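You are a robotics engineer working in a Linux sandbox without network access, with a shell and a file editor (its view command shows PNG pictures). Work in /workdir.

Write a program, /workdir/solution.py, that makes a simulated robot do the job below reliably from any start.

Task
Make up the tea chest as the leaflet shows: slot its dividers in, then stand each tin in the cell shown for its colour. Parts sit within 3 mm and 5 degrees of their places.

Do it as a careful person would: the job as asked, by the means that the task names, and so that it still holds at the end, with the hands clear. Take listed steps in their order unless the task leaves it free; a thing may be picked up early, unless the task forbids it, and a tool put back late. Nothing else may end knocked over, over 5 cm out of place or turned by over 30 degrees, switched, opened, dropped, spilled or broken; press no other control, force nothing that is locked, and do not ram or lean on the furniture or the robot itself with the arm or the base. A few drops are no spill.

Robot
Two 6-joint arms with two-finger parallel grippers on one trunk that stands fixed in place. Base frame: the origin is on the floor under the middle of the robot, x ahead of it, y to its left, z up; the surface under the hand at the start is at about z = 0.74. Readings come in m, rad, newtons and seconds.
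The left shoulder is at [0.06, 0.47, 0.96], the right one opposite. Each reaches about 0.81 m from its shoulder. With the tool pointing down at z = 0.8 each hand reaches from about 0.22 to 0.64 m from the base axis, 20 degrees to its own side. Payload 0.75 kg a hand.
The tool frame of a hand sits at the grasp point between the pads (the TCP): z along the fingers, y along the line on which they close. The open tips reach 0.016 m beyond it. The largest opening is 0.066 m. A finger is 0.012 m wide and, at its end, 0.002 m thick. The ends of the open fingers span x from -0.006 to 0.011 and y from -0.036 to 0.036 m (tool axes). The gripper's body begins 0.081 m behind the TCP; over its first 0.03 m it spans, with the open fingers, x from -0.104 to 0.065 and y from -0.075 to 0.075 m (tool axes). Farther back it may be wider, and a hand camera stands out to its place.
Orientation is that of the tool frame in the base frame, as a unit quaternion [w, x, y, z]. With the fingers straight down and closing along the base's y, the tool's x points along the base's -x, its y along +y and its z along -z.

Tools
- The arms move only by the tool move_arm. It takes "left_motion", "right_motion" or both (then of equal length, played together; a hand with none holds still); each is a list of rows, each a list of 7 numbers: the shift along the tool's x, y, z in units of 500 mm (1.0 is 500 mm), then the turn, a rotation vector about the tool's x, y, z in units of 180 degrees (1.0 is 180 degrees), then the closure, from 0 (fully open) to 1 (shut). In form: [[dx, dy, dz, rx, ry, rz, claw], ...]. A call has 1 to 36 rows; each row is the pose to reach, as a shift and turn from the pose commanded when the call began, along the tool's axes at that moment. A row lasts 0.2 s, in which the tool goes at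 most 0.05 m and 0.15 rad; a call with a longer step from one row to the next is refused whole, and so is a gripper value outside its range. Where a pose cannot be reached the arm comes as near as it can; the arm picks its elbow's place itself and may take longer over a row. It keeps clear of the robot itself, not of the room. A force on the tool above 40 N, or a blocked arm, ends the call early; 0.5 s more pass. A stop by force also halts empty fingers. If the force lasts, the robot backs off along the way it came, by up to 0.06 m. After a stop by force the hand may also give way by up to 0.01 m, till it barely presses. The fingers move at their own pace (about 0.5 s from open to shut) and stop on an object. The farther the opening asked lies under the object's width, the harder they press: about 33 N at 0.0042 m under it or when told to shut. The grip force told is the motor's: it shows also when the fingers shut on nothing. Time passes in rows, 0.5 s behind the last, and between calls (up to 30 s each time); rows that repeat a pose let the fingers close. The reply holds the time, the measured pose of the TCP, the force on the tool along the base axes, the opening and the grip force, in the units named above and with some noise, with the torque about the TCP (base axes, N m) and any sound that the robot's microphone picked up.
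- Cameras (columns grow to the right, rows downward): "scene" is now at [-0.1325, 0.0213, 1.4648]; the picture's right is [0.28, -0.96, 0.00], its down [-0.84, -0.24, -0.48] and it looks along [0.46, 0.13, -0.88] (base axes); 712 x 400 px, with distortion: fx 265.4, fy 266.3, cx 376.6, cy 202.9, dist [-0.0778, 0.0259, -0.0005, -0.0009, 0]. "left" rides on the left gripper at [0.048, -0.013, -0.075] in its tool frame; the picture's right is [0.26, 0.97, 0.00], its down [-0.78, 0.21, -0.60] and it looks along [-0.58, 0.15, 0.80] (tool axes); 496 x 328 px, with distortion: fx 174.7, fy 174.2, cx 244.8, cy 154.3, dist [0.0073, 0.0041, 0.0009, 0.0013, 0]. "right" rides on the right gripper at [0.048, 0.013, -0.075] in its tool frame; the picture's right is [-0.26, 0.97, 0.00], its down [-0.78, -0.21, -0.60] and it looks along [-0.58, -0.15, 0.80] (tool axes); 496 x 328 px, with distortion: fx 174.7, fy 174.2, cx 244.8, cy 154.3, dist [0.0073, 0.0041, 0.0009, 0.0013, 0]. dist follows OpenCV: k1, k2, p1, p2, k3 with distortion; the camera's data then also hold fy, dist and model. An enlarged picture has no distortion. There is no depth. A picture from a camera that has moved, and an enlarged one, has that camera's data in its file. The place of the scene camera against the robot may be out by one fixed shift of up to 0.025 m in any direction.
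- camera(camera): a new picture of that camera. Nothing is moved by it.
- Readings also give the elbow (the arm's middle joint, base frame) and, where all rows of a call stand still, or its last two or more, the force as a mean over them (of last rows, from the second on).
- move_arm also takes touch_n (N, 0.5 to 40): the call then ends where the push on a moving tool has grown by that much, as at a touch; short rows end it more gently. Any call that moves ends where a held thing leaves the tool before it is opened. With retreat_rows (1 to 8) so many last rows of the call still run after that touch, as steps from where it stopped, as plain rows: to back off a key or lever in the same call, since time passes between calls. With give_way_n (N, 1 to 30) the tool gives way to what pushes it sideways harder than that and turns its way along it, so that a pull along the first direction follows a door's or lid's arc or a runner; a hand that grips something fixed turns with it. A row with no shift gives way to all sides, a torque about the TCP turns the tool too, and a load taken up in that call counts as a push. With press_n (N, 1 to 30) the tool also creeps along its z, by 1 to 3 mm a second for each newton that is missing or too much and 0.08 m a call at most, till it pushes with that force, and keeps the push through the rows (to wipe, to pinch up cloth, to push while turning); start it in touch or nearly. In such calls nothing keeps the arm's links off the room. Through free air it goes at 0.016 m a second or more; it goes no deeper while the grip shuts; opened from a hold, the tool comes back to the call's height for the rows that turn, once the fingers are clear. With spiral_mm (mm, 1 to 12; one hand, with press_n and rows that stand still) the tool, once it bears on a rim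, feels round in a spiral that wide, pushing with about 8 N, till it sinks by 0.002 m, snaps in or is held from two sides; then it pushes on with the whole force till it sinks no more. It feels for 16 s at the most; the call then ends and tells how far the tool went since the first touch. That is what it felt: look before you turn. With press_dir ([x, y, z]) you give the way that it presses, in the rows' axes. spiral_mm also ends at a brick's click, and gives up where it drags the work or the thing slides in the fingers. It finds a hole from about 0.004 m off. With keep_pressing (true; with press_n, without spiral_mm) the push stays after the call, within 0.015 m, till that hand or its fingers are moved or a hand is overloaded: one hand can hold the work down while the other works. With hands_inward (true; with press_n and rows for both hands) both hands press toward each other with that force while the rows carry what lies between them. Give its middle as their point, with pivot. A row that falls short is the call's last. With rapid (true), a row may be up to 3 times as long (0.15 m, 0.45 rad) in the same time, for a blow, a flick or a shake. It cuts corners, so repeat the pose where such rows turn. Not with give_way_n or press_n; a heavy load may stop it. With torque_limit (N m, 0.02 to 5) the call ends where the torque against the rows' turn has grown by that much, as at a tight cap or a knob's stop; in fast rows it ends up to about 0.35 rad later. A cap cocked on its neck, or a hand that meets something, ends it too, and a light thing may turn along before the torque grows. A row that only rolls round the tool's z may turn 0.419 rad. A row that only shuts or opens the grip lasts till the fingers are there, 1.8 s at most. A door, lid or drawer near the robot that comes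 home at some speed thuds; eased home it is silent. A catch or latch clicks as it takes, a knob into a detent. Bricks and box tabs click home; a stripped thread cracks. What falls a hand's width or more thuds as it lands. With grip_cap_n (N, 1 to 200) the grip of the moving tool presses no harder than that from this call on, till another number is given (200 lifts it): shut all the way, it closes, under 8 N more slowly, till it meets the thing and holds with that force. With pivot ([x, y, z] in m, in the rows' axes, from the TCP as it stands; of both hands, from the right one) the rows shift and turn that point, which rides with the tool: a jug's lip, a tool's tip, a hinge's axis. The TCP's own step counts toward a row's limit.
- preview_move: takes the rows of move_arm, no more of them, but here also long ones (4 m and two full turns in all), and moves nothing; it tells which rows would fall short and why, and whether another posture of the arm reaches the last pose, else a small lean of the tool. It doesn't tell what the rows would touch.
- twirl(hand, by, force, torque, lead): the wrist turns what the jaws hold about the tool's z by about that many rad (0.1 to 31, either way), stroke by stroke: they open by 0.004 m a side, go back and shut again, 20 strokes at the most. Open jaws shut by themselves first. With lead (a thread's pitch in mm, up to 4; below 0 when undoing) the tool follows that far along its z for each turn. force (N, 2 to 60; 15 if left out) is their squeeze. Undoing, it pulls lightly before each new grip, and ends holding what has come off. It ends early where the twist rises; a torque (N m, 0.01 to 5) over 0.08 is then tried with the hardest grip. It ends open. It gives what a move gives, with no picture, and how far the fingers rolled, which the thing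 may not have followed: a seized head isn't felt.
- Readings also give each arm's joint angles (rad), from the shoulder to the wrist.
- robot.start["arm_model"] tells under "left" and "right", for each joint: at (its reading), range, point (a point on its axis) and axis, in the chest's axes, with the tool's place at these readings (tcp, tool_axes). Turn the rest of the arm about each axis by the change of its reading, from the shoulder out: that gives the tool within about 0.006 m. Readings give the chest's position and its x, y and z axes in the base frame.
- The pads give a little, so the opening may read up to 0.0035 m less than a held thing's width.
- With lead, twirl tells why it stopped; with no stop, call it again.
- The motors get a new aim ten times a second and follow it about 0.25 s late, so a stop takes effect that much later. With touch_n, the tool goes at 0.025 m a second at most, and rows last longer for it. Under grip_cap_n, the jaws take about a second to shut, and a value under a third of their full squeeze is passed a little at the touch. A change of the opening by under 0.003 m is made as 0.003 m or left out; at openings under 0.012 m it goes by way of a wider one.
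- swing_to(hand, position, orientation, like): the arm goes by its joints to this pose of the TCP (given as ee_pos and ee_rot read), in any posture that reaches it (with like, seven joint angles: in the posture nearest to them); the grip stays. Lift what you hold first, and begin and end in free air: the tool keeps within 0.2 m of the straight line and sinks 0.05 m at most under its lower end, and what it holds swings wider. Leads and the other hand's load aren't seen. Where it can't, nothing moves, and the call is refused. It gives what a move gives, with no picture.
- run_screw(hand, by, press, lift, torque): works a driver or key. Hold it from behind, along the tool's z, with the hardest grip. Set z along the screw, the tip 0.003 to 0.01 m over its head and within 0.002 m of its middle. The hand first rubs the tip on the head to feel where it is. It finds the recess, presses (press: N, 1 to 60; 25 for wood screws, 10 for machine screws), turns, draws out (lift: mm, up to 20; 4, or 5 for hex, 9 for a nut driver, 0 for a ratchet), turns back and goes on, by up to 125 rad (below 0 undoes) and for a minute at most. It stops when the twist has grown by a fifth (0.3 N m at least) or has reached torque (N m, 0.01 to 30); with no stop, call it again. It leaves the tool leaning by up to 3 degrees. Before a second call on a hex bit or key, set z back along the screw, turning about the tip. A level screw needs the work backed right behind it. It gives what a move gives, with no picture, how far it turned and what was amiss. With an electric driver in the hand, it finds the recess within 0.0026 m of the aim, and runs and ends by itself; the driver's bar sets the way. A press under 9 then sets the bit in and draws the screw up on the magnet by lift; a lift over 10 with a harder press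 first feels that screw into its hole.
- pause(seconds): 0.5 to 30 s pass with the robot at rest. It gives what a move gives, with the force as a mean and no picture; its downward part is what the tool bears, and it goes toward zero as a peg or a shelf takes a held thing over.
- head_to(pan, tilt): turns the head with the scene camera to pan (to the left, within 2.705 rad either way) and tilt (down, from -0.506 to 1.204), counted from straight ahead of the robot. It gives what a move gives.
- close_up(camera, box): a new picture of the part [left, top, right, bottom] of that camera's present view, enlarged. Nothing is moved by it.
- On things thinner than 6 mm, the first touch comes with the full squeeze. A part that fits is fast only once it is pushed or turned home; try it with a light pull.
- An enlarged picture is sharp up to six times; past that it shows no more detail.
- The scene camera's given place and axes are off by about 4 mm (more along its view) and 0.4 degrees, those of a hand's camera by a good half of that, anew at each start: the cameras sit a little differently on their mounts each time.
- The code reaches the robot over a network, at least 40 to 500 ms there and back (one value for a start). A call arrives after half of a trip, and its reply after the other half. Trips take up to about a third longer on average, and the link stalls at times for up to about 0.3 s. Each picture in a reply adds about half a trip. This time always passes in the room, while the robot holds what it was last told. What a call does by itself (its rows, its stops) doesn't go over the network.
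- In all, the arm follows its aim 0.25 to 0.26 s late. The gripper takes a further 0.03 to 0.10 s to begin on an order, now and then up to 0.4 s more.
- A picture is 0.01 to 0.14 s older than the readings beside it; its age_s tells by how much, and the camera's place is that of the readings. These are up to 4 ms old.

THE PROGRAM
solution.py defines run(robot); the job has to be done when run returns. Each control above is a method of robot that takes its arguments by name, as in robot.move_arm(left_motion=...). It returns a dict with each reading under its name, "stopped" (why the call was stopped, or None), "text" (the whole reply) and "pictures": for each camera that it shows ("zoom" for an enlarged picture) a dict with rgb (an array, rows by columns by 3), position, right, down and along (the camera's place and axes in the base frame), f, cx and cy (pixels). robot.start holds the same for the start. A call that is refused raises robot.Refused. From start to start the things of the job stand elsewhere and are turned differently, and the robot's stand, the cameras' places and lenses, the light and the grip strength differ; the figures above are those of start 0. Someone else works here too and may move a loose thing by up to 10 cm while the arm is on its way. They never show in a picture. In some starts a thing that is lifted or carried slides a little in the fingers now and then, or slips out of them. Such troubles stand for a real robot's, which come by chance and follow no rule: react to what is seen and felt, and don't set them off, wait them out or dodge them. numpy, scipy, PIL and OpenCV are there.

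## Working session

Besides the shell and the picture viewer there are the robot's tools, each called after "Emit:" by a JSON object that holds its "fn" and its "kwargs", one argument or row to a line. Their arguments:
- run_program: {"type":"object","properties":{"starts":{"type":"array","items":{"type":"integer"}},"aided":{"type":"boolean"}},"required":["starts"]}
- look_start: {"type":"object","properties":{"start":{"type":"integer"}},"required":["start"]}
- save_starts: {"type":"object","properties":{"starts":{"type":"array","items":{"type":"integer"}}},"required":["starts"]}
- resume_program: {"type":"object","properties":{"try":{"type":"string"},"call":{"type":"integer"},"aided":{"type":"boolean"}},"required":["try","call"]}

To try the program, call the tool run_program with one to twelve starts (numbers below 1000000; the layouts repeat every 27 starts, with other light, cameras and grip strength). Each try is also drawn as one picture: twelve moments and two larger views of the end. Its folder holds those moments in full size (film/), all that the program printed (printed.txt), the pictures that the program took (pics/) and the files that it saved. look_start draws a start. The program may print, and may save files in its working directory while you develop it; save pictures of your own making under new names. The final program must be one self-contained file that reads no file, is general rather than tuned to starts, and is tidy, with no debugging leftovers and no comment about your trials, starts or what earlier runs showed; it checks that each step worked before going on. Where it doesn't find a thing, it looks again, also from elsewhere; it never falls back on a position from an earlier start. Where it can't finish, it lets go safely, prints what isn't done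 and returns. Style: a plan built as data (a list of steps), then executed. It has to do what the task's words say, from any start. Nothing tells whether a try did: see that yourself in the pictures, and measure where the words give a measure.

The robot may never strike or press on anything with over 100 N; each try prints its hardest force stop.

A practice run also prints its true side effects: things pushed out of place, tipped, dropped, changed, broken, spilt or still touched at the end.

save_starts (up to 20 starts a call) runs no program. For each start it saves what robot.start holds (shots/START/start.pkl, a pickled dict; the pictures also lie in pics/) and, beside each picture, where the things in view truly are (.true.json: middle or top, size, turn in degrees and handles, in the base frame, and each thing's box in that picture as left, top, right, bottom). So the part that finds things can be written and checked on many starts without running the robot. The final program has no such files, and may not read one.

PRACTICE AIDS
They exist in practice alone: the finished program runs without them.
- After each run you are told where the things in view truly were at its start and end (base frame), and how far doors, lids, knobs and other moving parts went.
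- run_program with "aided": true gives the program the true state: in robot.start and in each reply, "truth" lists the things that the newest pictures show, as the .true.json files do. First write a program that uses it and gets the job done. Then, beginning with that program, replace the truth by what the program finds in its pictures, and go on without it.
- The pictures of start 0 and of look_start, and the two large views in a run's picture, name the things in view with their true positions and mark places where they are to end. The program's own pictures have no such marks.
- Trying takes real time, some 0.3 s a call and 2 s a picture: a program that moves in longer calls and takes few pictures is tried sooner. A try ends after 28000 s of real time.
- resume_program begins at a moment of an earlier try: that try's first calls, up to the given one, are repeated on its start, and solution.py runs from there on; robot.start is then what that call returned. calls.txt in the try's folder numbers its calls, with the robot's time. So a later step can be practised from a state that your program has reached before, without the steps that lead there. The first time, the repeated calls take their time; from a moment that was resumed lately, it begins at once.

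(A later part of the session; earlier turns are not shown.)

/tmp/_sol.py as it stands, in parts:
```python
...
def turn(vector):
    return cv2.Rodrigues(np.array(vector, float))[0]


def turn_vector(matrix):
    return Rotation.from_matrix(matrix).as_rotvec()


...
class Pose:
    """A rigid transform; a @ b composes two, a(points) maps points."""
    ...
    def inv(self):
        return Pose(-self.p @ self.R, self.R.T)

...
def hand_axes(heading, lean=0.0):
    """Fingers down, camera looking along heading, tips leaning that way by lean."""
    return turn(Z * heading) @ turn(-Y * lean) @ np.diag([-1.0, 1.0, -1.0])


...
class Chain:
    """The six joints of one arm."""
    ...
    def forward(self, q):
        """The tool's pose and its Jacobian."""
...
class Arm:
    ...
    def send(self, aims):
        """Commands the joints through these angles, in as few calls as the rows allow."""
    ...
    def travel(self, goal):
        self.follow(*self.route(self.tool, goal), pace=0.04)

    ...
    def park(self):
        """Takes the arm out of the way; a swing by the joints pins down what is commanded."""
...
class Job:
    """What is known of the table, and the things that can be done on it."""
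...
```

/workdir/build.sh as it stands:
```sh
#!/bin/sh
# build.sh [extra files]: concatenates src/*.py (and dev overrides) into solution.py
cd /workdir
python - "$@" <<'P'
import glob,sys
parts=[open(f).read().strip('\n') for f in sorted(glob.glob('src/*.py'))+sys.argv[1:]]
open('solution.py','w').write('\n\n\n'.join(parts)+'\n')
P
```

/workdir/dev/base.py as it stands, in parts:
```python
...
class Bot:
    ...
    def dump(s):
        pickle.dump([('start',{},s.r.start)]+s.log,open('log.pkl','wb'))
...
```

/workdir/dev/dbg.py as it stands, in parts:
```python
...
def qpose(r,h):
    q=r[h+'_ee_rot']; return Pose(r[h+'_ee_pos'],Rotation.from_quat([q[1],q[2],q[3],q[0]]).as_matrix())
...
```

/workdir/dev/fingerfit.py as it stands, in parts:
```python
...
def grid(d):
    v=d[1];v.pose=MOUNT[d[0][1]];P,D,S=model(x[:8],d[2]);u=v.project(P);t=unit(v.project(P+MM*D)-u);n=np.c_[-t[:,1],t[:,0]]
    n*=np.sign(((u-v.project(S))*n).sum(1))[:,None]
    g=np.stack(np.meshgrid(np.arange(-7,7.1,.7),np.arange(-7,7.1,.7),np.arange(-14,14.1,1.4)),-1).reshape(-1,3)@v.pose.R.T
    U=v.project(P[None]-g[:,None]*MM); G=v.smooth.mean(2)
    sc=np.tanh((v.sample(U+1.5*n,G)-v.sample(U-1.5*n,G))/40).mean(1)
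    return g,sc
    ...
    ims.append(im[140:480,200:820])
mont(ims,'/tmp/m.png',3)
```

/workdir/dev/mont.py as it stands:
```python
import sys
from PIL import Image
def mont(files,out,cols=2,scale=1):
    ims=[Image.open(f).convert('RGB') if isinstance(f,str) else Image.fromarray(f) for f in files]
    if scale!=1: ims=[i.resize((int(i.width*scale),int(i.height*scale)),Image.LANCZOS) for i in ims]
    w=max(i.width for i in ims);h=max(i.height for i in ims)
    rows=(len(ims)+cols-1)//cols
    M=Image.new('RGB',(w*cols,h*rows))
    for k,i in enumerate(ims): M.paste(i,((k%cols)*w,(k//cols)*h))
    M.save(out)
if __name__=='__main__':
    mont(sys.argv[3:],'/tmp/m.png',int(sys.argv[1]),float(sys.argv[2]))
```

```bash
cd /workdir; cat > dev/t2.py <<'E'
def run(robot):
    import pickle
    job = Job(robot); log = []
    for arm in job.arms: arm.park()
    arm = job.arms[0]
    arm.travel(Pose((0.43, 0.2, 0.92), hand_axes(-0.5)))
    base = arm.aim.copy(); S = np.array([1, 1, 1, 1, -1, 1.])
    def go(tag, aims):
        arm.send([base + a * 1e-3 * S for a in aims]); log.append((tag, (arm.aim - base) * 1e3 * S, (arm.q - base) * 1e3 * S))
    try:
        for a in list(range(0, 50, 2)) + list(range(50, -50, -2)) + list(range(-50, 51, 2)): go('ramp', [a])
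        go('x', [40])
        for n in (2, 4, 8, 16):
            for rep in range(3):
                go(f'dn{n}', list(np.linspace(40, -20, n + 1)[1:])); go(f'up{n}', list(np.linspace(-20, 40, n + 1)[1:]))
        for s in (6, 10, 15, 20, 30):
            for rep in range(2):
                a0 = (arm.aim - base)[0] * 1e3
                go('back', list(np.linspace(a0, -60, 6)[1:])); go('pre', [-40, -20])
                for k in range(1, 4): go(f'step{s}', [-20 + k * s])
    finally:
        pickle.dump((base, log), open('id.pkl', 'wb'))
E
./build.sh dev/t2.py
```

```text
(no output)
```

Emit:
{"fn": "run_program", "kwargs": {
  "starts": [2],
  "aided": true
}}

```text
start 2: the program ran to its end; ended at 214 s after 204 calls; force stops 0; side effects: none; picture: runs/014_start2/film.png
truly, at the start (base frame, m): bamboo tea chest middle [0.457, 0.156, 0.763], turned -89.0 degrees; long divider middle [0.555, 0.416, 0.766], turned -95.0 degrees; short divider middle [0.447, 0.425, 0.766], turned -95.0 degrees; short divider middle [0.483, 0.422, 0.766], turned -95.0 degrees; short divider middle [0.519, 0.419, 0.766], turned -95.0 degrees; green tea tin middle [0.614, 0.093, 0.773], turned 137.0 degrees; yellow tea tin middle [0.468, -0.102, 0.773], turned -39.0 degrees; red tea tin middle [0.304, -0.343, 0.773], turned 166.0 degrees; cream tea tin middle [0.524, -0.012, 0.773], turned -176.0 degrees; blue tea tin middle [0.6, 0.21, 0.773], turned 63.0 degrees; black tea tin middle [0.336, -0.073, 0.773], turned -80.0 degrees; orange tea tin middle [0.573, -0.169, 0.773], turned -25.0 degrees; purple tea tin middle [0.38, -0.158, 0.773], turned 89.0 degrees; divider stand middle [0.501, 0.421, 0.749], turned -95.0 degrees
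truly, at the end (base frame, m): bamboo tea chest middle [0.457, 0.156, 0.763], turned -89.0 degrees; long divider middle [0.555, 0.416, 0.766], turned -95.0 degrees; short divider middle [0.447, 0.425, 0.766], turned -95.0 degrees; short divider middle [0.483, 0.422, 0.766], turned -95.0 degrees; short divider middle [0.519, 0.419, 0.766], turned -95.0 degrees; green tea tin middle [0.614, 0.093, 0.773], turned 137.0 degrees; yellow tea tin middle [0.468, -0.102, 0.773], turned -39.0 degrees; red tea tin middle [0.304, -0.343, 0.773], turned 166.0 degrees; cream tea tin middle [0.524, -0.012, 0.773], turned -176.0 degrees; blue tea tin middle [0.6, 0.21, 0.773], turned 63.0 degrees; black tea tin middle [0.336, -0.073, 0.773], turned -80.0 degrees; orange tea tin middle [0.573, -0.169, 0.773], turned -25.0 degrees; purple tea tin middle [0.38, -0.158, 0.773], turned 89.0 degrees; divider stand middle [0.501, 0.421, 0.749], turned -95.0 degrees; black roller middle [0.31, -0.76, 0.752], turned -90.0 degrees; leaflet middle [0.787, 0.087, 0.873], turned -96.0 degrees
```

```bash
cd /workdir; cat > /tmp/a.py <<'E'
import pickle,numpy as np,sys
import matplotlib; matplotlib.use('Agg'); import matplotlib.pyplot as plt
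base,log=pickle.load(open(sys.argv[1],'rb'))
r=[l for l in log if l[0]=='ramp']
A=np.array([l[1] for l in r]);Q=np.array([l[2] for l in r])
f,ax=plt.subplots(2,3,figsize=(14,8))
for j in range(6): ax.flat[j].plot(A[:,j],A[:,j]-Q[:,j],'.-'); ax.flat[j].grid(); ax.flat[j].set_title(f'J{j+1} lead')
plt.tight_layout();plt.savefig('/tmp/m.png',dpi=80)
np.set_printoptions(formatter={'float':lambda x:'%6.1f'%x})
for t,a,q in log:
    if t not in('ramp','back'): print('%-7s'%t,a-q)
E
python /tmp/a.py runs/014_start2/id.pkl
```

```text
Traceback (most recent call last):
  File "/tmp/a.py", line 2, in <module>
    import matplotlib; matplotlib.use('Agg'); import matplotlib.pyplot as plt
    ^^^^^^^^^^^^^^^^^
ModuleNotFoundError: No module named 'matplotlib'
```

```bash
cd /workdir; cat > /tmp/a.py <<'E'
import pickle,numpy as np,sys,cv2
base,log=pickle.load(open(sys.argv[1],'rb'))
r=[l for l in log if l[0]=='ramp']
A=np.array([l[1] for l in r]);Q=np.array([l[2] for l in r])
im=np.full((6*150,1300,3),255,np.uint8)
for j in range(6):
    L=A[:,j]-Q[:,j]; c=round((L.max()+L.min())/2)
    for k in range(-15,16,5): cv2.line(im,(0,j*150+75-k*4),(1300,j*150+75-k*4),(200,200,200) if k else (120,120,120),1)
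    pts=np.c_[np.arange(len(L))*10+20,j*150+75-(L-c)*4].astype(np.int32)
    cv2.polylines(im,[pts],False,(200,0,0),1)
    for p in pts: cv2.circle(im,tuple(map(int,p)),2,(0,0,200),-1)
    cv2.putText(im,f'J{j+1} c={c}',(0,j*150+14),0,.5,(0,0,0))
cv2.imwrite('/tmp/m.png',im)
np.set_printoptions(formatter={'float':lambda x:'%6.1f'%x})
for t,a,q in log:
    if t not in('ramp','back'): print('%-7s'%t,a-q)
E
python /tmp/a.py runs/014_start2/id.pkl
```

```text
x       [  -3.9  -18.1  -16.1   -2.5   -4.4   -1.4]
dn2     [  -2.5  -28.2  -25.8   -5.4  -11.6   -4.4]
up2     [   4.6   -7.4    2.3    0.0    1.7    5.5]
dn2     [  -2.2  -34.1  -16.8   -3.7   -1.5   -0.5]
up2     [   0.6   -5.1   -4.3    4.6   -3.0    1.9]
dn2     [  -2.1  -35.4  -11.4   -6.4    3.7    0.3]
up2     [   4.6   -6.1    0.5    5.9    3.6    5.2]
dn4     [  -0.6  -33.6  -12.3   -5.6    2.8    1.7]
up4     [   9.5   -4.9   -3.7   -1.7   -2.4   11.2]
dn4     [  -4.5  -29.4  -20.1   -0.3   -3.1   -2.0]
up4     [   6.5    0.2   -7.3    1.0   -2.1    9.1]
dn4     [  -5.0  -30.2  -19.5   -1.2   -1.4  -10.5]
up4     [   7.1   -5.3   -3.4    0.1   -1.8    8.2]
dn8     [  -4.5  -29.8  -22.2   -1.1   -3.8   -7.5]
up8     [   6.8   -8.0   -2.1    3.0    0.1    2.8]
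dn8     [  -4.0  -29.4  -21.9   -3.0   -3.7   -2.6]
up8     [   6.0   -8.1    3.8    6.0    5.0    4.6]
dn8     [  -1.6  -32.1  -16.8   -8.4    1.0   -4.8]
up8     [   5.9   -7.1    1.8    4.0    3.2    5.3]
dn16    [  -4.3  -31.5  -16.6   -3.8    1.3   -8.9]
up16    [   8.5   -3.8   -3.7    4.2    1.1    9.8]
dn16    [  -3.5  -30.2  -17.4   -5.7    1.1   -1.2]
up16    [   9.7   -7.6   -1.1    0.4    2.6    4.2]
dn16    [  -2.5  -33.3  -14.5   -4.4    3.4   -0.6]
up16    [   9.1   -2.8   -6.6    5.0   -2.7    8.3]
pre     [   4.3   -4.9   -1.3    3.9    1.0    2.1]
step6   [   8.1   -5.3    0.4    4.3    5.0    5.5]
step6   [  10.6   -5.4   -1.2    3.5    3.4    9.3]
step6   [   9.3   -7.9    2.8    3.8    7.5   10.2]
pre     [   4.6   -3.2   -3.6    3.9    0.4    4.4]
step6   [   8.1   -1.2   -5.7    3.9   -1.5    9.5]
step6   [   9.8   -1.4   -7.2    3.1   -3.1   11.1]
step6   [   9.1   -3.9   -2.5    1.4    1.0   12.6]
pre     [   6.7   -4.4    0.4    3.1    5.0    6.8]
step10  [   7.1   -5.4   -0.8    4.9    2.8    7.3]
step10  [   4.8   -7.3    2.1    6.5    3.6    5.5]
step10  [   7.8   -8.9    1.2    1.4    4.7    4.5]
pre     [   7.7   -1.3   -4.2    1.9    0.9   10.0]
step10  [   7.6   -1.9   -4.0    1.8   -0.2   12.6]
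step10  [   8.3   -2.5   -3.5    4.1   -2.4    3.5]
step10  [   9.9   -4.6   -0.5    1.1    3.0    9.2]
pre     [   6.4   -3.8   -3.3    3.1    1.8   10.8]
step15  [  11.6   -3.7   -4.5   -0.1   -1.4   12.8]
step15  [   8.0   -4.3   -3.5    1.1    0.3   11.1]
step15  [   8.0   -3.9   -2.6    5.2   -0.4    6.9]
pre     [   8.9   -2.0   -4.4   -0.1   -0.7    7.9]
step15  [   7.3   -4.6   -3.0    5.8    1.3   10.6]
step15  [   9.8   -0.7   -8.9    2.7   -5.2    8.6]
step15  [   9.1   -6.1    0.9    2.8    6.5   11.2]
pre     [   7.0   -7.0    3.1    3.8    3.2    6.8]
step20  [  10.2   -5.6   -1.3    0.6   -0.3    8.3]
step20  [   8.7   -7.0    1.1    3.3    4.3   10.8]
step20  [   9.3   -3.8   -1.9    0.3    1.3   12.0]
pre     [   6.1   -5.6   -3.2    4.4    2.8    5.8]
step20  [   7.2   -4.6   -5.8    5.3   -4.2    3.9]
step20  [   6.3   -9.0    1.6    7.1    4.2    7.1]
step20  [   8.4   -0.1   -9.2    3.9   -5.3   10.1]
pre     [   4.2   -4.4   -3.1    5.1    2.3    1.7]
step30  [   5.0   -5.3   -2.1    6.5   -1.6    2.6]
step30  [   7.4   -3.3   -4.2    2.2    0.3    9.5]
step30  [   4.6   -3.5   -2.9    6.8   -0.1    6.6]
pre     [   6.2   -3.7   -1.8   -0.1    0.3    9.1]
step30  [   5.2   -2.0   -6.7    0.7   -5.2    8.6]
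step30  [   7.0   -2.3   -1.8    3.1    1.9   11.2]
step30  [   5.3   -7.4    5.7    7.8    7.3    2.6]
```

View /tmp/m.png

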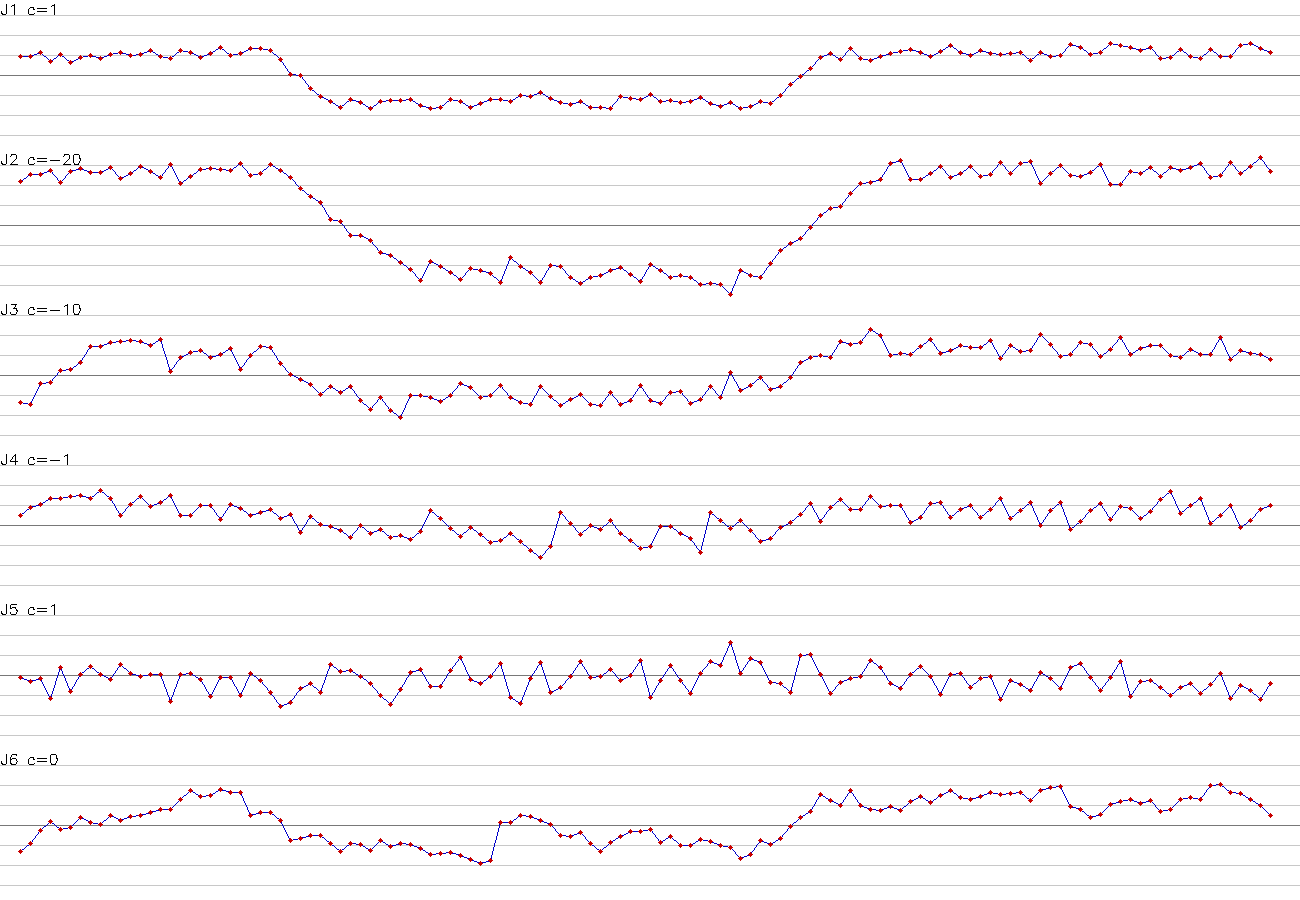

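```bash
cd /workdir; cat > /tmp/a.py <<'E'
import sys; sys.path.insert(0,'dev')
from dbg import *
base,log=pickle.load(open('runs/014_start2/id.pkl','rb'))
st=pickle.load(open('shots/2/start.pkl','rb'))
ch=Chain(st['arm_model']['left'],Pose(st['chest position'],np.transpose(st['chest axes'])))
S=np.array([1,1,1,1,-1,1.])
T,J=ch.forward(base); print(base,T.p)
def show(name,rows):
    L=np.array([(a-q)*S for t,a,q in rows]); D=(L-L.mean(0))@J.T
    print(name,len(L),'mean',L.mean(0),'sd',L.std(0),'\n   tool sd mm',D[:,:3].std(0),'mrad',D[:,3:].std(0)); return D
r=[l for l in log if l[0]=='ramp']
show('ramp down',r[42:75]); D=show('ramp up',r[90:]); print(np.round(D,1)[:36])
show('up',[l for l in log if l[0].startswith('up')]);show('dn',[l for l in log if l[0].startswith('dn')]);show('step',[l for l in log if l[0].startswith('step')])
E
python /tmp/a.py
```

```text
[0.64 0.4  1.48 0.   1.26 0.13] [0.43 0.2  0.92]
ramp down 33 mean [ -5.69 -32.46 -14.96  -3.11  -1.01  -3.86] sd [1.05 1.87 2.08 2.79 3.3  3.22] 
   tool sd mm [0.44 0.42 0.74] mrad [3.23 3.35 2.57]
ramp up 36 mean [ 6.77 -6.62 -3.6   2.47  0.97  6.48] sd [1.12 1.61 1.63 2.21 2.45 2.07] 
   tool sd mm [0.35 0.43 0.59] mrad [1.53 3.28 2.58]
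[[ 0.8 -0.1  0.7 -2.  -5.2  0.4]
 [-0.2  0.4 -0.5 -1.3  1.4  1. ]
 [-0.5 -0.2 -0.3  0.2  3.6  1.5]
 [ 0.1 -0.7  0.7 -1.  -3.8  0.1]
 [ 0.1 -0.1 -0.1 -1.4 -1.1  0.7]
 [-0.2  0.4 -0.7  0.7  3.   1.2]
 [ 0.2  0.   0.4  0.1 -2.5 -0.2]
 [-0.2  0.3 -0.4 -0.2  0.3  2.4]
 [-0.3 -0.1 -0.3 -0.   4.9  2.9]
 [ 0.2  0.5 -0.   1.4 -1.1  1.1]
 [ 0.   0.  -0.8  1.1  1.6  1.7]
 [ 0.   0.7 -1.   0.7  4.3  2.3]
 [ 0.1  0.9  0.3  1.7 -3.6  1.1]
 [ 0.2  0.4 -0.1 -0.5 -0.4  4.1]
 [ 0.1 -0.  -0.2 -0.8  2.3  4.8]
 [ 1.  -0.7  0.8 -0.2 -7.6 -5.1]
 [ 0.4 -0.3  0.  -0.4 -4.9 -4.5]
 [ 0.1  0.3 -0.3 -0.2 -0.2 -3.8]
 [-0.1 -0.3 -0.2 -0.5  2.5 -3.2]
 [-0.  -0.7  1.5 -1.2 -5.  -4.2]
 [-0.3 -0.9  0.6 -3.9 -3.7 -1.7]
 [-0.6 -0.3  0.4  0.7  1.9 -0.9]
 [ 0.2  0.2  0.2  1.1 -1.7 -2. ]
 [-0.4 -0.3 -0.7  0.8  1.1 -1.4]
 [-0.3  0.4  0.3 -1.8  2.3 -0.7]
 [-0.4 -0.1 -0.1 -2.   5.   0. ]
 [ 0.2 -0.4  0.5 -0.1 -1.1 -0.8]
 [ 0.1  0.2 -0.5 -0.3  1.7  1.7]
 [-0.1  0.2 -0.5 -0.5  4.4  2.5]
 [ 0.5  0.   1.   0.9 -3.6  1.8]
 [ 0.1  0.8 -0.4  0.8 -0.9  4.3]
 [ 0.   0.3 -0.3  1.1  3.7  3.2]
 [ 0.   0.1  0.3  3.2 -2.4 -1.4]
 [-0.4 -0.4 -0.3  3.   0.4 -3.1]
 [-0.7 -0.  -1.2  3.4  5.1 -2.4]
 [ 0.4 -0.6  0.8 -2.6 -1.2 -3.5]]
up 12 mean [ 6.56 -5.49 -1.99  2.7  -0.43  6.35] sd [2.46 2.36 3.38 2.51 2.68 2.78] 
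   tool sd mm [0.58 1.   0.6 ] mrad [2.45 1.71 2.36]
dn 12 mean [ -3.11 -31.43 -17.94  -4.07   0.98  -3.42] sd [1.32 2.17 4.03 2.31 4.1  3.68] 
   tool sd mm [0.53 0.24 0.48] mrad [1.95 2.42 2.93]
step 30 mean [ 7.96 -4.43 -2.27  3.49 -0.9   8.51] sd [1.76 2.31 3.4  2.16 3.56 3.  ] 
   tool sd mm [0.39 0.6  0.51] mrad [2.39 2.2  2.37]
```

```bash
cd /workdir; cat >> /tmp/a.py <<'E'
print()
Q=np.array([l[2] for l in r]); 
np.set_printoptions(formatter={'float':lambda x:'%5.1f'%x})
for d in np.diff(Q,axis=0)[44:84]: print(d, J@(d*S))
E
python /tmp/a.py | tail -41; python - <<'E'
import pickle,numpy as np
L,M=pickle.load(open('/workdir/runs/011_start2/log2.pkl','rb'))
print(L[43][2]['text'])
E
```

```text
[ -0.7  -4.9  -1.0  -4.2   3.4  -1.2] [  1.6   0.2   2.5  -2.3  -9.8  -1.8]
[ -2.9  -1.4   0.5  -0.1  -0.9  -0.9] [  0.6   1.2   0.5   0.1  -0.0   2.0]
[ -2.9  -1.2  -2.6  -0.2  -3.9  -2.8] [  0.8   1.1   1.3   0.2  -0.1   0.0]
[ -2.1   0.1  -4.5  -2.4  -5.2 -11.4] [  1.0   1.0   1.2   2.3  -0.7 -10.1]
[ -1.4  -8.2   1.0  -3.7   6.4  -2.1] [  1.9   0.3   3.5  -5.3 -13.1  -1.8]
[ -3.7   0.2  -0.7  -0.2  -0.5  -3.6] [  1.1   1.3   0.1   0.1  -0.1   0.0]
[ -1.8  -0.5  -1.5   0.3  -8.3  -1.8] [ -0.5   1.3   0.6   3.5   5.3   0.0]
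[ -2.9   0.7  -6.5  -0.1  -5.8  -0.9] [  1.4   0.7   1.5   0.1  -0.0   2.0]
[ -0.6  -6.4   0.5  -4.7   5.3  -1.0] [  1.6   0.3   2.8  -3.0 -11.6  -1.8]
[ -0.8  -1.7   0.3 -10.6  -3.2   0.6] [  0.9   2.3   0.7   9.2  -4.5  -1.8]
[ -1.5   0.7  -3.5   0.7  -4.7  -1.8] [  0.4   0.4   0.7   0.5   1.9  -0.0]
[ -2.8  -0.5  -3.4   0.7  -5.7  -3.1] [  0.6   1.0   1.2   0.6   1.8  -0.0]
[ -0.4  -3.5   0.7  -4.2   2.0   0.9] [  0.9   0.6   1.4   0.4  -6.3   0.0]
[ -2.1  -2.4  -1.8  -0.8  -2.3   0.0] [  0.8   0.8   1.6  -0.5  -1.9   1.9]
[ -1.6  -3.3  -5.2  -4.3  -3.6  -4.3] [  1.7   0.7   3.0   0.4  -6.4  -4.0]
[ -5.0  -2.8   1.0   1.1   0.8  -3.4] [  1.2   1.7   1.0  -2.4  -1.5   1.9]
[ -1.5  -0.2  -3.1  -0.1  -3.3  -3.4] [  0.6   0.4   1.0   0.0  -0.1  -2.0]
[ -1.8  -0.1  -5.7  -0.0  -5.8  -1.9] [  0.9   0.4   1.7  -0.0  -0.0  -0.1]
[ -3.2  -6.4   1.8  -2.5   7.3  -2.5] [  2.1   0.9   2.4  -5.2 -11.1   0.0]
[ -0.2  -0.5  -1.2  -7.1  -6.4   1.3] [  0.1   1.7   0.6   8.2  -0.2  -0.7]
[ -2.2  -0.3  -4.8  -2.0  -5.7  -3.7] [  1.0   1.0   1.5   1.9  -0.6  -2.1]
[ -1.5  -2.3  -2.2  -0.2   1.8   0.4] [  1.3  -0.0   1.7  -3.6  -5.2   1.9]
[ -2.4  -1.7   1.0  -0.8   1.2  -2.1] [  0.7   1.0   0.5  -0.6  -2.0  -0.0]
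[ -3.0  -0.2  -3.1   1.4  -7.0  -3.5] [  0.3   1.2   1.0   1.1   3.8  -0.1]
[ -0.6  -2.1  -5.1 -11.9  -4.9  -1.4] [  2.0   1.7   2.4   7.7  -8.5  -4.4]
[ -1.1  -1.7   0.6  -0.0  -1.0  -1.1] [  0.0   0.6   0.6  -0.0  -0.0  -0.0]
[ -3.2   0.3  -8.1   0.0  -7.7  -1.5] [  1.5   0.7   2.2  -0.1  -0.0   1.6]
[ -0.3  -8.0   2.4  -4.2   5.7   0.8] [  1.2   0.3   3.0  -3.5 -11.5  -0.2]
[ -2.6  -0.6  -3.2   0.7  -5.6  -3.0] [  0.5   0.9   1.2   0.5   1.8  -0.2]
[ -3.2  -1.7  -4.0   0.6  -1.0  -5.4] [  1.6   0.5   1.9  -3.2  -3.4  -2.0]
[ -1.7  -5.5   0.8  -2.7   2.9  -1.0] [  1.2   0.7   2.3  -2.4  -7.7  -0.2]
[  0.2  -1.1   1.4  -0.7   2.2   0.4] [  0.1   0.0   0.1  -0.6  -1.9   0.0]
[ -0.8   0.0  -0.3   0.6   4.1  -0.9] [  0.9  -0.3   0.1  -3.1  -3.3   0.1]
[ -0.1   0.8  -1.6   0.1  -7.2  -0.3] [ -0.8   0.6   0.1   3.6   5.2  -0.2]
[  0.2  -0.6   0.6  -0.7   1.9   0.4] [  0.2  -0.1   0.1  -0.6  -1.9   0.0]
[ -0.7  -1.0   1.5   6.4   7.0  -2.2] [  0.3  -1.3   0.0  -8.8  -1.6   0.5]
[  1.0   0.3   2.6  -1.5   6.7   3.5] [  0.3  -0.5  -0.9  -1.1  -3.8   2.1]
[  3.3   1.5  -2.0  -0.1  -0.6   3.3] [ -0.6  -1.5  -0.1   0.1   0.1  -0.0]
[ -0.6  -1.3   2.6   4.6   0.8  -1.8] [ -0.8  -0.2  -0.2  -3.2   3.0   0.2]
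[  4.3  -0.6   1.5   1.8   1.5   5.8] [ -1.5  -1.8  -0.2  -1.7   0.6   2.1]
time_s: 100.9
left_ee_pos: [0.4557, 0.1711, 0.8317]
left_ee_rot: [0.019, 0.677, 0.735, -0.022]
left_wrist_force: [2.4, -2.5, 0.9]
left_torque: [0.03, 0.04, 0.05]
left_opening: 0.0027
left_finger_force: 33.2
left_joint angles: [0.628, 0.621, 0.0, 1.429, 0.054, 1.059, -0.888]
left_elbow: [0.2403, 0.3391, 1.1689]
right_ee_pos: [0.2401, -0.5549, 1.0834]
right_ee_rot: [-0.019, 0.011, 1.0, -0.019]
right_wrist_force: [0.3, 0.7, 0.2]
right_torque: [-0.01, -0.01, -0.02]
right_opening: 0.0659
right_finger_force: 0.1
right_joint angles: [-0.389, -0.511, 0.0, 1.974, -0.051, 1.7, -0.375]
right_elbow: [-0.028, -0.434, 1.2511]
left joints allow a turn about the tool's z of: [2.094, -3.84]
chest position: [0.0, -0.0001, 0.9599]
chest axes: [[1.0, 0.0, 0.0], [0.0, 1.0, 0.0], [0.0, 0.0, 1.0]]
head pan, tilt: [0.0, 0.902]
```

```bash
cd /workdir; cat > /tmp/a.py <<'E'
import sys; sys.path.insert(0,'dev')
from dbg import *
L,M=pickle.load(open('runs/011_start2/log2.pkl','rb'))
st=pickle.load(open('shots/2/start.pkl','rb'))
ch=Chain(st['arm_model']['left'],Pose(st['chest position'],np.transpose(st['chest axes'])))
np.set_printoptions(formatter={'float':lambda x:'%6.2f'%x})
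for i,(n,k,r) in enumerate(L):
    if 'left_ee_pos' in r and i>25 and i<62:
        P=qpose(r,'left'); q=np.array(r['left_joint angles'])[ch.real]; T=ch.forward(q)[0]
        print(i,(P.p-T.p)*1e3,turn_vector(P.R@T.R.T)*1e3,q*1e3, 'R',r['right_ee_rot'],r['right_joint angles'][3:])
E
python /tmp/a.py
```

```text
26 [ -0.27   0.45  -0.12] [  0.35  -0.50   0.92] [129.00 630.00 1374.00  24.00 1129.00 1630.00] R [-0.021, 0.01, 1.0, -0.018] [1.979, -0.051, 1.7, -0.374]
28 [ -0.25  -0.44   0.44] [ -0.86   1.14  -1.37] [129.00 632.00 1372.00  21.00 1129.00 1635.00] R [-0.021, 0.01, 1.0, -0.019] [1.979, -0.051, 1.7, -0.374]
29 [ -0.39   0.34   0.32] [  1.01  -0.62  -0.47] [127.00 677.00 1414.00  28.00 1033.00 1658.00] R [-0.021, 0.01, 1.0, -0.019] [1.979, -0.051, 1.7, -0.374]
30 [  0.02   0.20   0.31] [  0.00  -1.67   0.47] [126.00 716.00 1415.00  28.00 997.00 1658.00] R [-0.02, 0.01, 1.0, -0.019] [1.977, -0.051, 1.7, -0.374]
31 [ -0.21   0.28  -0.09] [ -0.05   0.06  -0.91] [126.00 717.00 1415.00  28.00 997.00 1665.00] R [-0.02, 0.01, 1.0, -0.019] [1.977, -0.051, 1.7, -0.374]
32 [ -0.16   0.11   0.32] [  0.17   1.38  -0.62] [124.00 698.00 1400.00  31.00 1045.00 1665.00] R [-0.02, 0.01, 1.0, -0.019] [1.977, -0.051, 1.7, -0.374]
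33 [ -0.23   0.22   0.11] [ -0.03   0.28  -2.08] [124.00 614.00 1335.00  26.00 1211.00 1667.00] R [-0.02, 0.01, 1.0, -0.019] [1.977, -0.051, 1.7, -0.374]
34 [  0.05  -0.31   0.70] [ -0.90   1.42  -0.26] [464.00 550.00 1431.00  17.00 1154.00  58.00] R [-0.019, 0.011, 1.0, -0.019] [1.976, -0.051, 1.7, -0.374]
35 [ -0.09   0.01  -0.35] [  0.46  -0.26   0.79] [646.00 590.00 1356.00  21.00 1182.00 -845.00] R [-0.019, 0.011, 1.0, -0.019] [1.976, -0.051, 1.7, -0.374]
36 [  0.13  -0.05   0.20] [  0.15  -0.65  -0.13] [634.00 606.00 1400.00  52.00 1100.00 -878.00] R [-0.019, 0.011, 1.0, -0.019] [1.976, -0.051, 1.7, -0.375]
39 [ -0.24   0.02   0.17] [ -0.46  -0.08   0.70] [630.00 620.00 1422.00  51.00 1058.00 -887.00] R [-0.019, 0.011, 1.0, -0.019] [1.974, -0.051, 1.7, -0.375]
40 [ -0.15  -0.29   0.27] [ -0.16  -2.22  -1.52] [628.00 620.00 1429.00  56.00 1061.00 -885.00] R [-0.019, 0.011, 1.0, -0.019] [1.974, -0.051, 1.7, -0.375]
41 [ -0.27   0.16  -0.22] [ -0.82   0.85   0.60] [628.00 620.00 1412.00  54.00 1070.00 -887.00] R [-0.019, 0.011, 1.0, -0.019] [1.974, -0.051, 1.7, -0.375]
42 [  0.17  -0.20   0.46] [ -0.04  -1.21  -0.16] [628.00 621.00 1419.00  54.00 1063.00 -888.00] R [-0.019, 0.011, 1.0, -0.019] [1.974, -0.051, 1.7, -0.375]
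43 [ -0.07   0.18   0.17] [  0.26   1.27   0.90] [628.00 621.00 1429.00  54.00 1059.00 -888.00] R [-0.019, 0.011, 1.0, -0.019] [1.974, -0.051, 1.7, -0.375]
44 [ -0.73   0.26   0.33] [  0.58  -0.41  -0.47] [630.00 627.00 1436.00  56.00 1031.00 -888.00] R [-0.019, 0.011, 1.0, -0.019] [1.974, -0.051, 1.7, -0.375]
45 [  0.57  -0.03   0.66] [ -1.14  -2.53   1.24] [627.00 627.00 1442.00  56.00 1030.00 -897.00] R [-0.019, 0.011, 1.0, -0.019] [1.974, -0.051, 1.702, -0.375]
46 [  0.59   0.07   0.26] [ -0.85  -1.49   0.93] [641.00 651.00 1412.00  23.00 1059.00 -859.00] R [-0.019, 0.011, 1.0, -0.019] [1.974, -0.051, 1.702, -0.375]
49 [  0.12   0.22  -0.15] [  0.63   1.33   1.28] [630.00 667.00 1447.00  51.00 984.00 -888.00] R [-0.019, 0.011, 1.0, -0.019] [1.974, -0.051, 1.702, -0.375]
50 [ -0.53  -0.27   0.31] [  0.18   0.43   0.19] [628.00 698.00 1450.00  52.00 953.00 -888.00] R [-0.019, 0.011, 1.0, -0.019] [1.974, -0.051, 1.702, -0.375]
51 [ -0.48   0.35  -0.60] [  0.02   3.20  -0.81] [630.00 700.00 1450.00  52.00 951.00 -888.00] R [-0.019, 0.011, 1.0, -0.019] [1.974, -0.051, 1.702, -0.375]
52 [ -0.62   0.12  -0.67] [  1.34   0.90  -1.93] [632.00 661.00 1436.00  52.00 1011.00 -888.00] R [-0.019, 0.011, 1.0, -0.019] [1.974, -0.051, 1.702, -0.375]
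53 [ -0.17  -0.02  -0.07] [ -0.67   1.65  -0.03] [632.00 618.00 1415.00  51.00 1084.00 -885.00] R [-0.019, 0.011, 1.0, -0.019] [1.974, -0.051, 1.702, -0.375]
54 [  0.39   0.41   0.02] [  0.12  -1.54  -0.11] [634.00 616.00 1414.00  45.00 1086.00 -880.00] R [-0.019, 0.011, 1.0, -0.019] [1.974, -0.051, 1.702, -0.375]
56 [ -0.36  -0.08  -0.73] [ -0.41   0.66   0.98] [ 59.00 513.00 1569.00  24.00 1044.00 -1548.00] R [-0.019, 0.011, 1.0, -0.019] [1.974, -0.051, 1.702, -0.375]
58 [ -0.46   0.09  -0.56] [ -0.15   1.99   0.90] [ 59.00 513.00 1569.00  24.00 1037.00 -1548.00] R [-0.019, 0.011, 1.0, -0.019] [1.974, -0.051, 1.702, -0.375]
59 [  0.03  -0.26  -0.26] [ -0.81   2.25   0.60] [ 66.00 565.00 1613.00  14.00 941.00 -1534.00] R [-0.019, 0.011, 1.0, -0.019] [1.974, -0.051, 1.702, -0.375]
60 [  0.18  -0.04   0.49] [  1.36  -0.02   0.05] [ 66.00 606.00 1620.00  21.00 895.00 -1534.00] R [-0.019, 0.011, 1.0, -0.019] [1.974, -0.051, 1.702, -0.375]
61 [ -0.15   0.03   0.07] [ -0.20   0.83  -0.18] [ 66.00 607.00 1620.00  10.00 895.00 -1527.00] R [-0.019, 0.011, 1.0, -0.019] [1.974, -0.051, 1.702, -0.375]
```

```bash
cd /workdir; cat > dev/t2.py <<'E'
def run(robot):
    import pickle
    job = Job(robot); log = []
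    for arm in job.arms: arm.park()
    arm = job.arms[0]
    arm.travel(Pose((0.43, 0.2, 0.92), hand_axes(-0.5)))
    C = arm.chain.forward(arm.aim)[0]
    try:
        for ax, st, n in ((5, .001, 45), (4, .001, 45), (3, .001, 45), (0, .0003, 35)):
            for sg in (1, -1):
                for k in range(n):
                    d = np.zeros(6); d[ax] = sg * st
                    r = robot.move_arm(left_motion=[[*(d[:3] / .5), *(d[3:] / np.pi), 0.]])
                    C = C @ Pose(d[:3], turn(d[3:]))
                    log.append((ax, sg, C.p, C.R, {k: v for k, v in r.items() if k.startswith('left')}))
    finally:
        pickle.dump(log, open('id.pkl', 'wb'))
    raise SystemExit(1)
E
./build.sh dev/t2.py
```

```text
(no output)
```

Emit:
{"fn": "run_program", "kwargs": {
  "starts": [2],
  "aided": true
}}

```text
start 2: the program crashed; ended at 284 s after 343 calls; force stops 0; side effects: none; picture: runs/015_start2/film.png
truly, at the start (base frame, m): bamboo tea chest middle [0.457, 0.156, 0.763], turned -89.0 degrees; long divider middle [0.555, 0.416, 0.766], turned -95.0 degrees; short divider middle [0.447, 0.425, 0.766], turned -95.0 degrees; short divider middle [0.483, 0.422, 0.766], turned -95.0 degrees; short divider middle [0.519, 0.419, 0.766], turned -95.0 degrees; green tea tin middle [0.614, 0.093, 0.773], turned 137.0 degrees; yellow tea tin middle [0.468, -0.102, 0.773], turned -39.0 degrees; red tea tin middle [0.304, -0.343, 0.773], turned 166.0 degrees; cream tea tin middle [0.524, -0.012, 0.773], turned -176.0 degrees; blue tea tin middle [0.6, 0.21, 0.773], turned 63.0 degrees; black tea tin middle [0.336, -0.073, 0.773], turned -80.0 degrees; orange tea tin middle [0.573, -0.169, 0.773], turned -25.0 degrees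; purple tea tin middle [0.38, -0.158, 0.773], turned 89.0 degrees; divider stand middle [0.501, 0.421, 0.749], turned -95.0 degrees
truly, at the end (base frame, m): bamboo tea chest middle [0.457, 0.156, 0.763], turned -89.0 degrees; long divider middle [0.555, 0.416, 0.766], turned -95.0 degrees; short divider middle [0.447, 0.425, 0.766], turned -95.0 degrees; short divider middle [0.483, 0.422, 0.766], turned -95.0 degrees; short divider middle [0.519, 0.419, 0.766], turned -95.0 degrees; green tea tin middle [0.614, 0.093, 0.773], turned 137.0 degrees; yellow tea tin middle [0.468, -0.102, 0.773], turned -39.0 degrees; red tea tin middle [0.304, -0.343, 0.773], turned 166.0 degrees; cream tea tin middle [0.524, -0.012, 0.773], turned -176.0 degrees; blue tea tin middle [0.6, 0.21, 0.773], turned 63.0 degrees; black tea tin middle [0.336, -0.073, 0.773], turned -80.0 degrees; orange tea tin middle [0.573, -0.169, 0.773], turned -25.0 degrees; purple tea tin middle [0.38, -0.158, 0.773], turned 89.0 degrees; divider stand middle [0.501, 0.421, 0.749], turned -95.0 degrees; leaflet middle [0.787, 0.087, 0.873], turned -96.0 degrees; black roller middle [0.31, -0.76, 0.752], turned -90.0 degrees
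```

```bash
cd /workdir; cat > /tmp/a.py <<'E'
import sys; sys.path.insert(0,'dev')
from dbg import *
log=pickle.load(open('runs/015_start2/id.pkl','rb'))
P0=qpose(log[0][4],'left'); C0=Pose(log[0][2],log[0][3])
V=[];W=[]
for ax,sg,p,R,r in log:
    P=P0.inv()@qpose(r,'left'); C=C0.inv()@Pose(p,R)
    V.append(np.r_[P.p*1e3*4,turn_vector(P.R)*1e3]); W.append(np.r_[C.p*1e3*4,turn_vector(C.R)*1e3])
V=np.array(V);W=np.array(W)
H=[100,100,100,200,200,200]; im=np.full((sum(H),1400,3),255,np.uint8); y0=0
for j in range(6):
    y0+=H[j]; b=y0-(50 if j<3 else 30); s=1.5 if j<3 else 3
    for k in range(-20,51,10) if j>2 else range(-20,21,4): cv2.line(im,(0,int(b-k*s)),(1400,int(b-k*s)),(210,210,210) if k else (120,120,120),1)
    for D,c in((W,(0,160,0)),(V,(0,0,220))):
        cv2.polylines(im,[np.c_[np.arange(len(D))*4+20,b-D[:,j]*s].astype(np.int32)],False,c,1)
    cv2.putText(im,['x','y','z','rx','ry','rz'][j],(0,b-10),0,.5,(0,0,0))
cv2.imwrite('/tmp/m.png',im)
E
python /tmp/a.py
```

```text
(no output)
```

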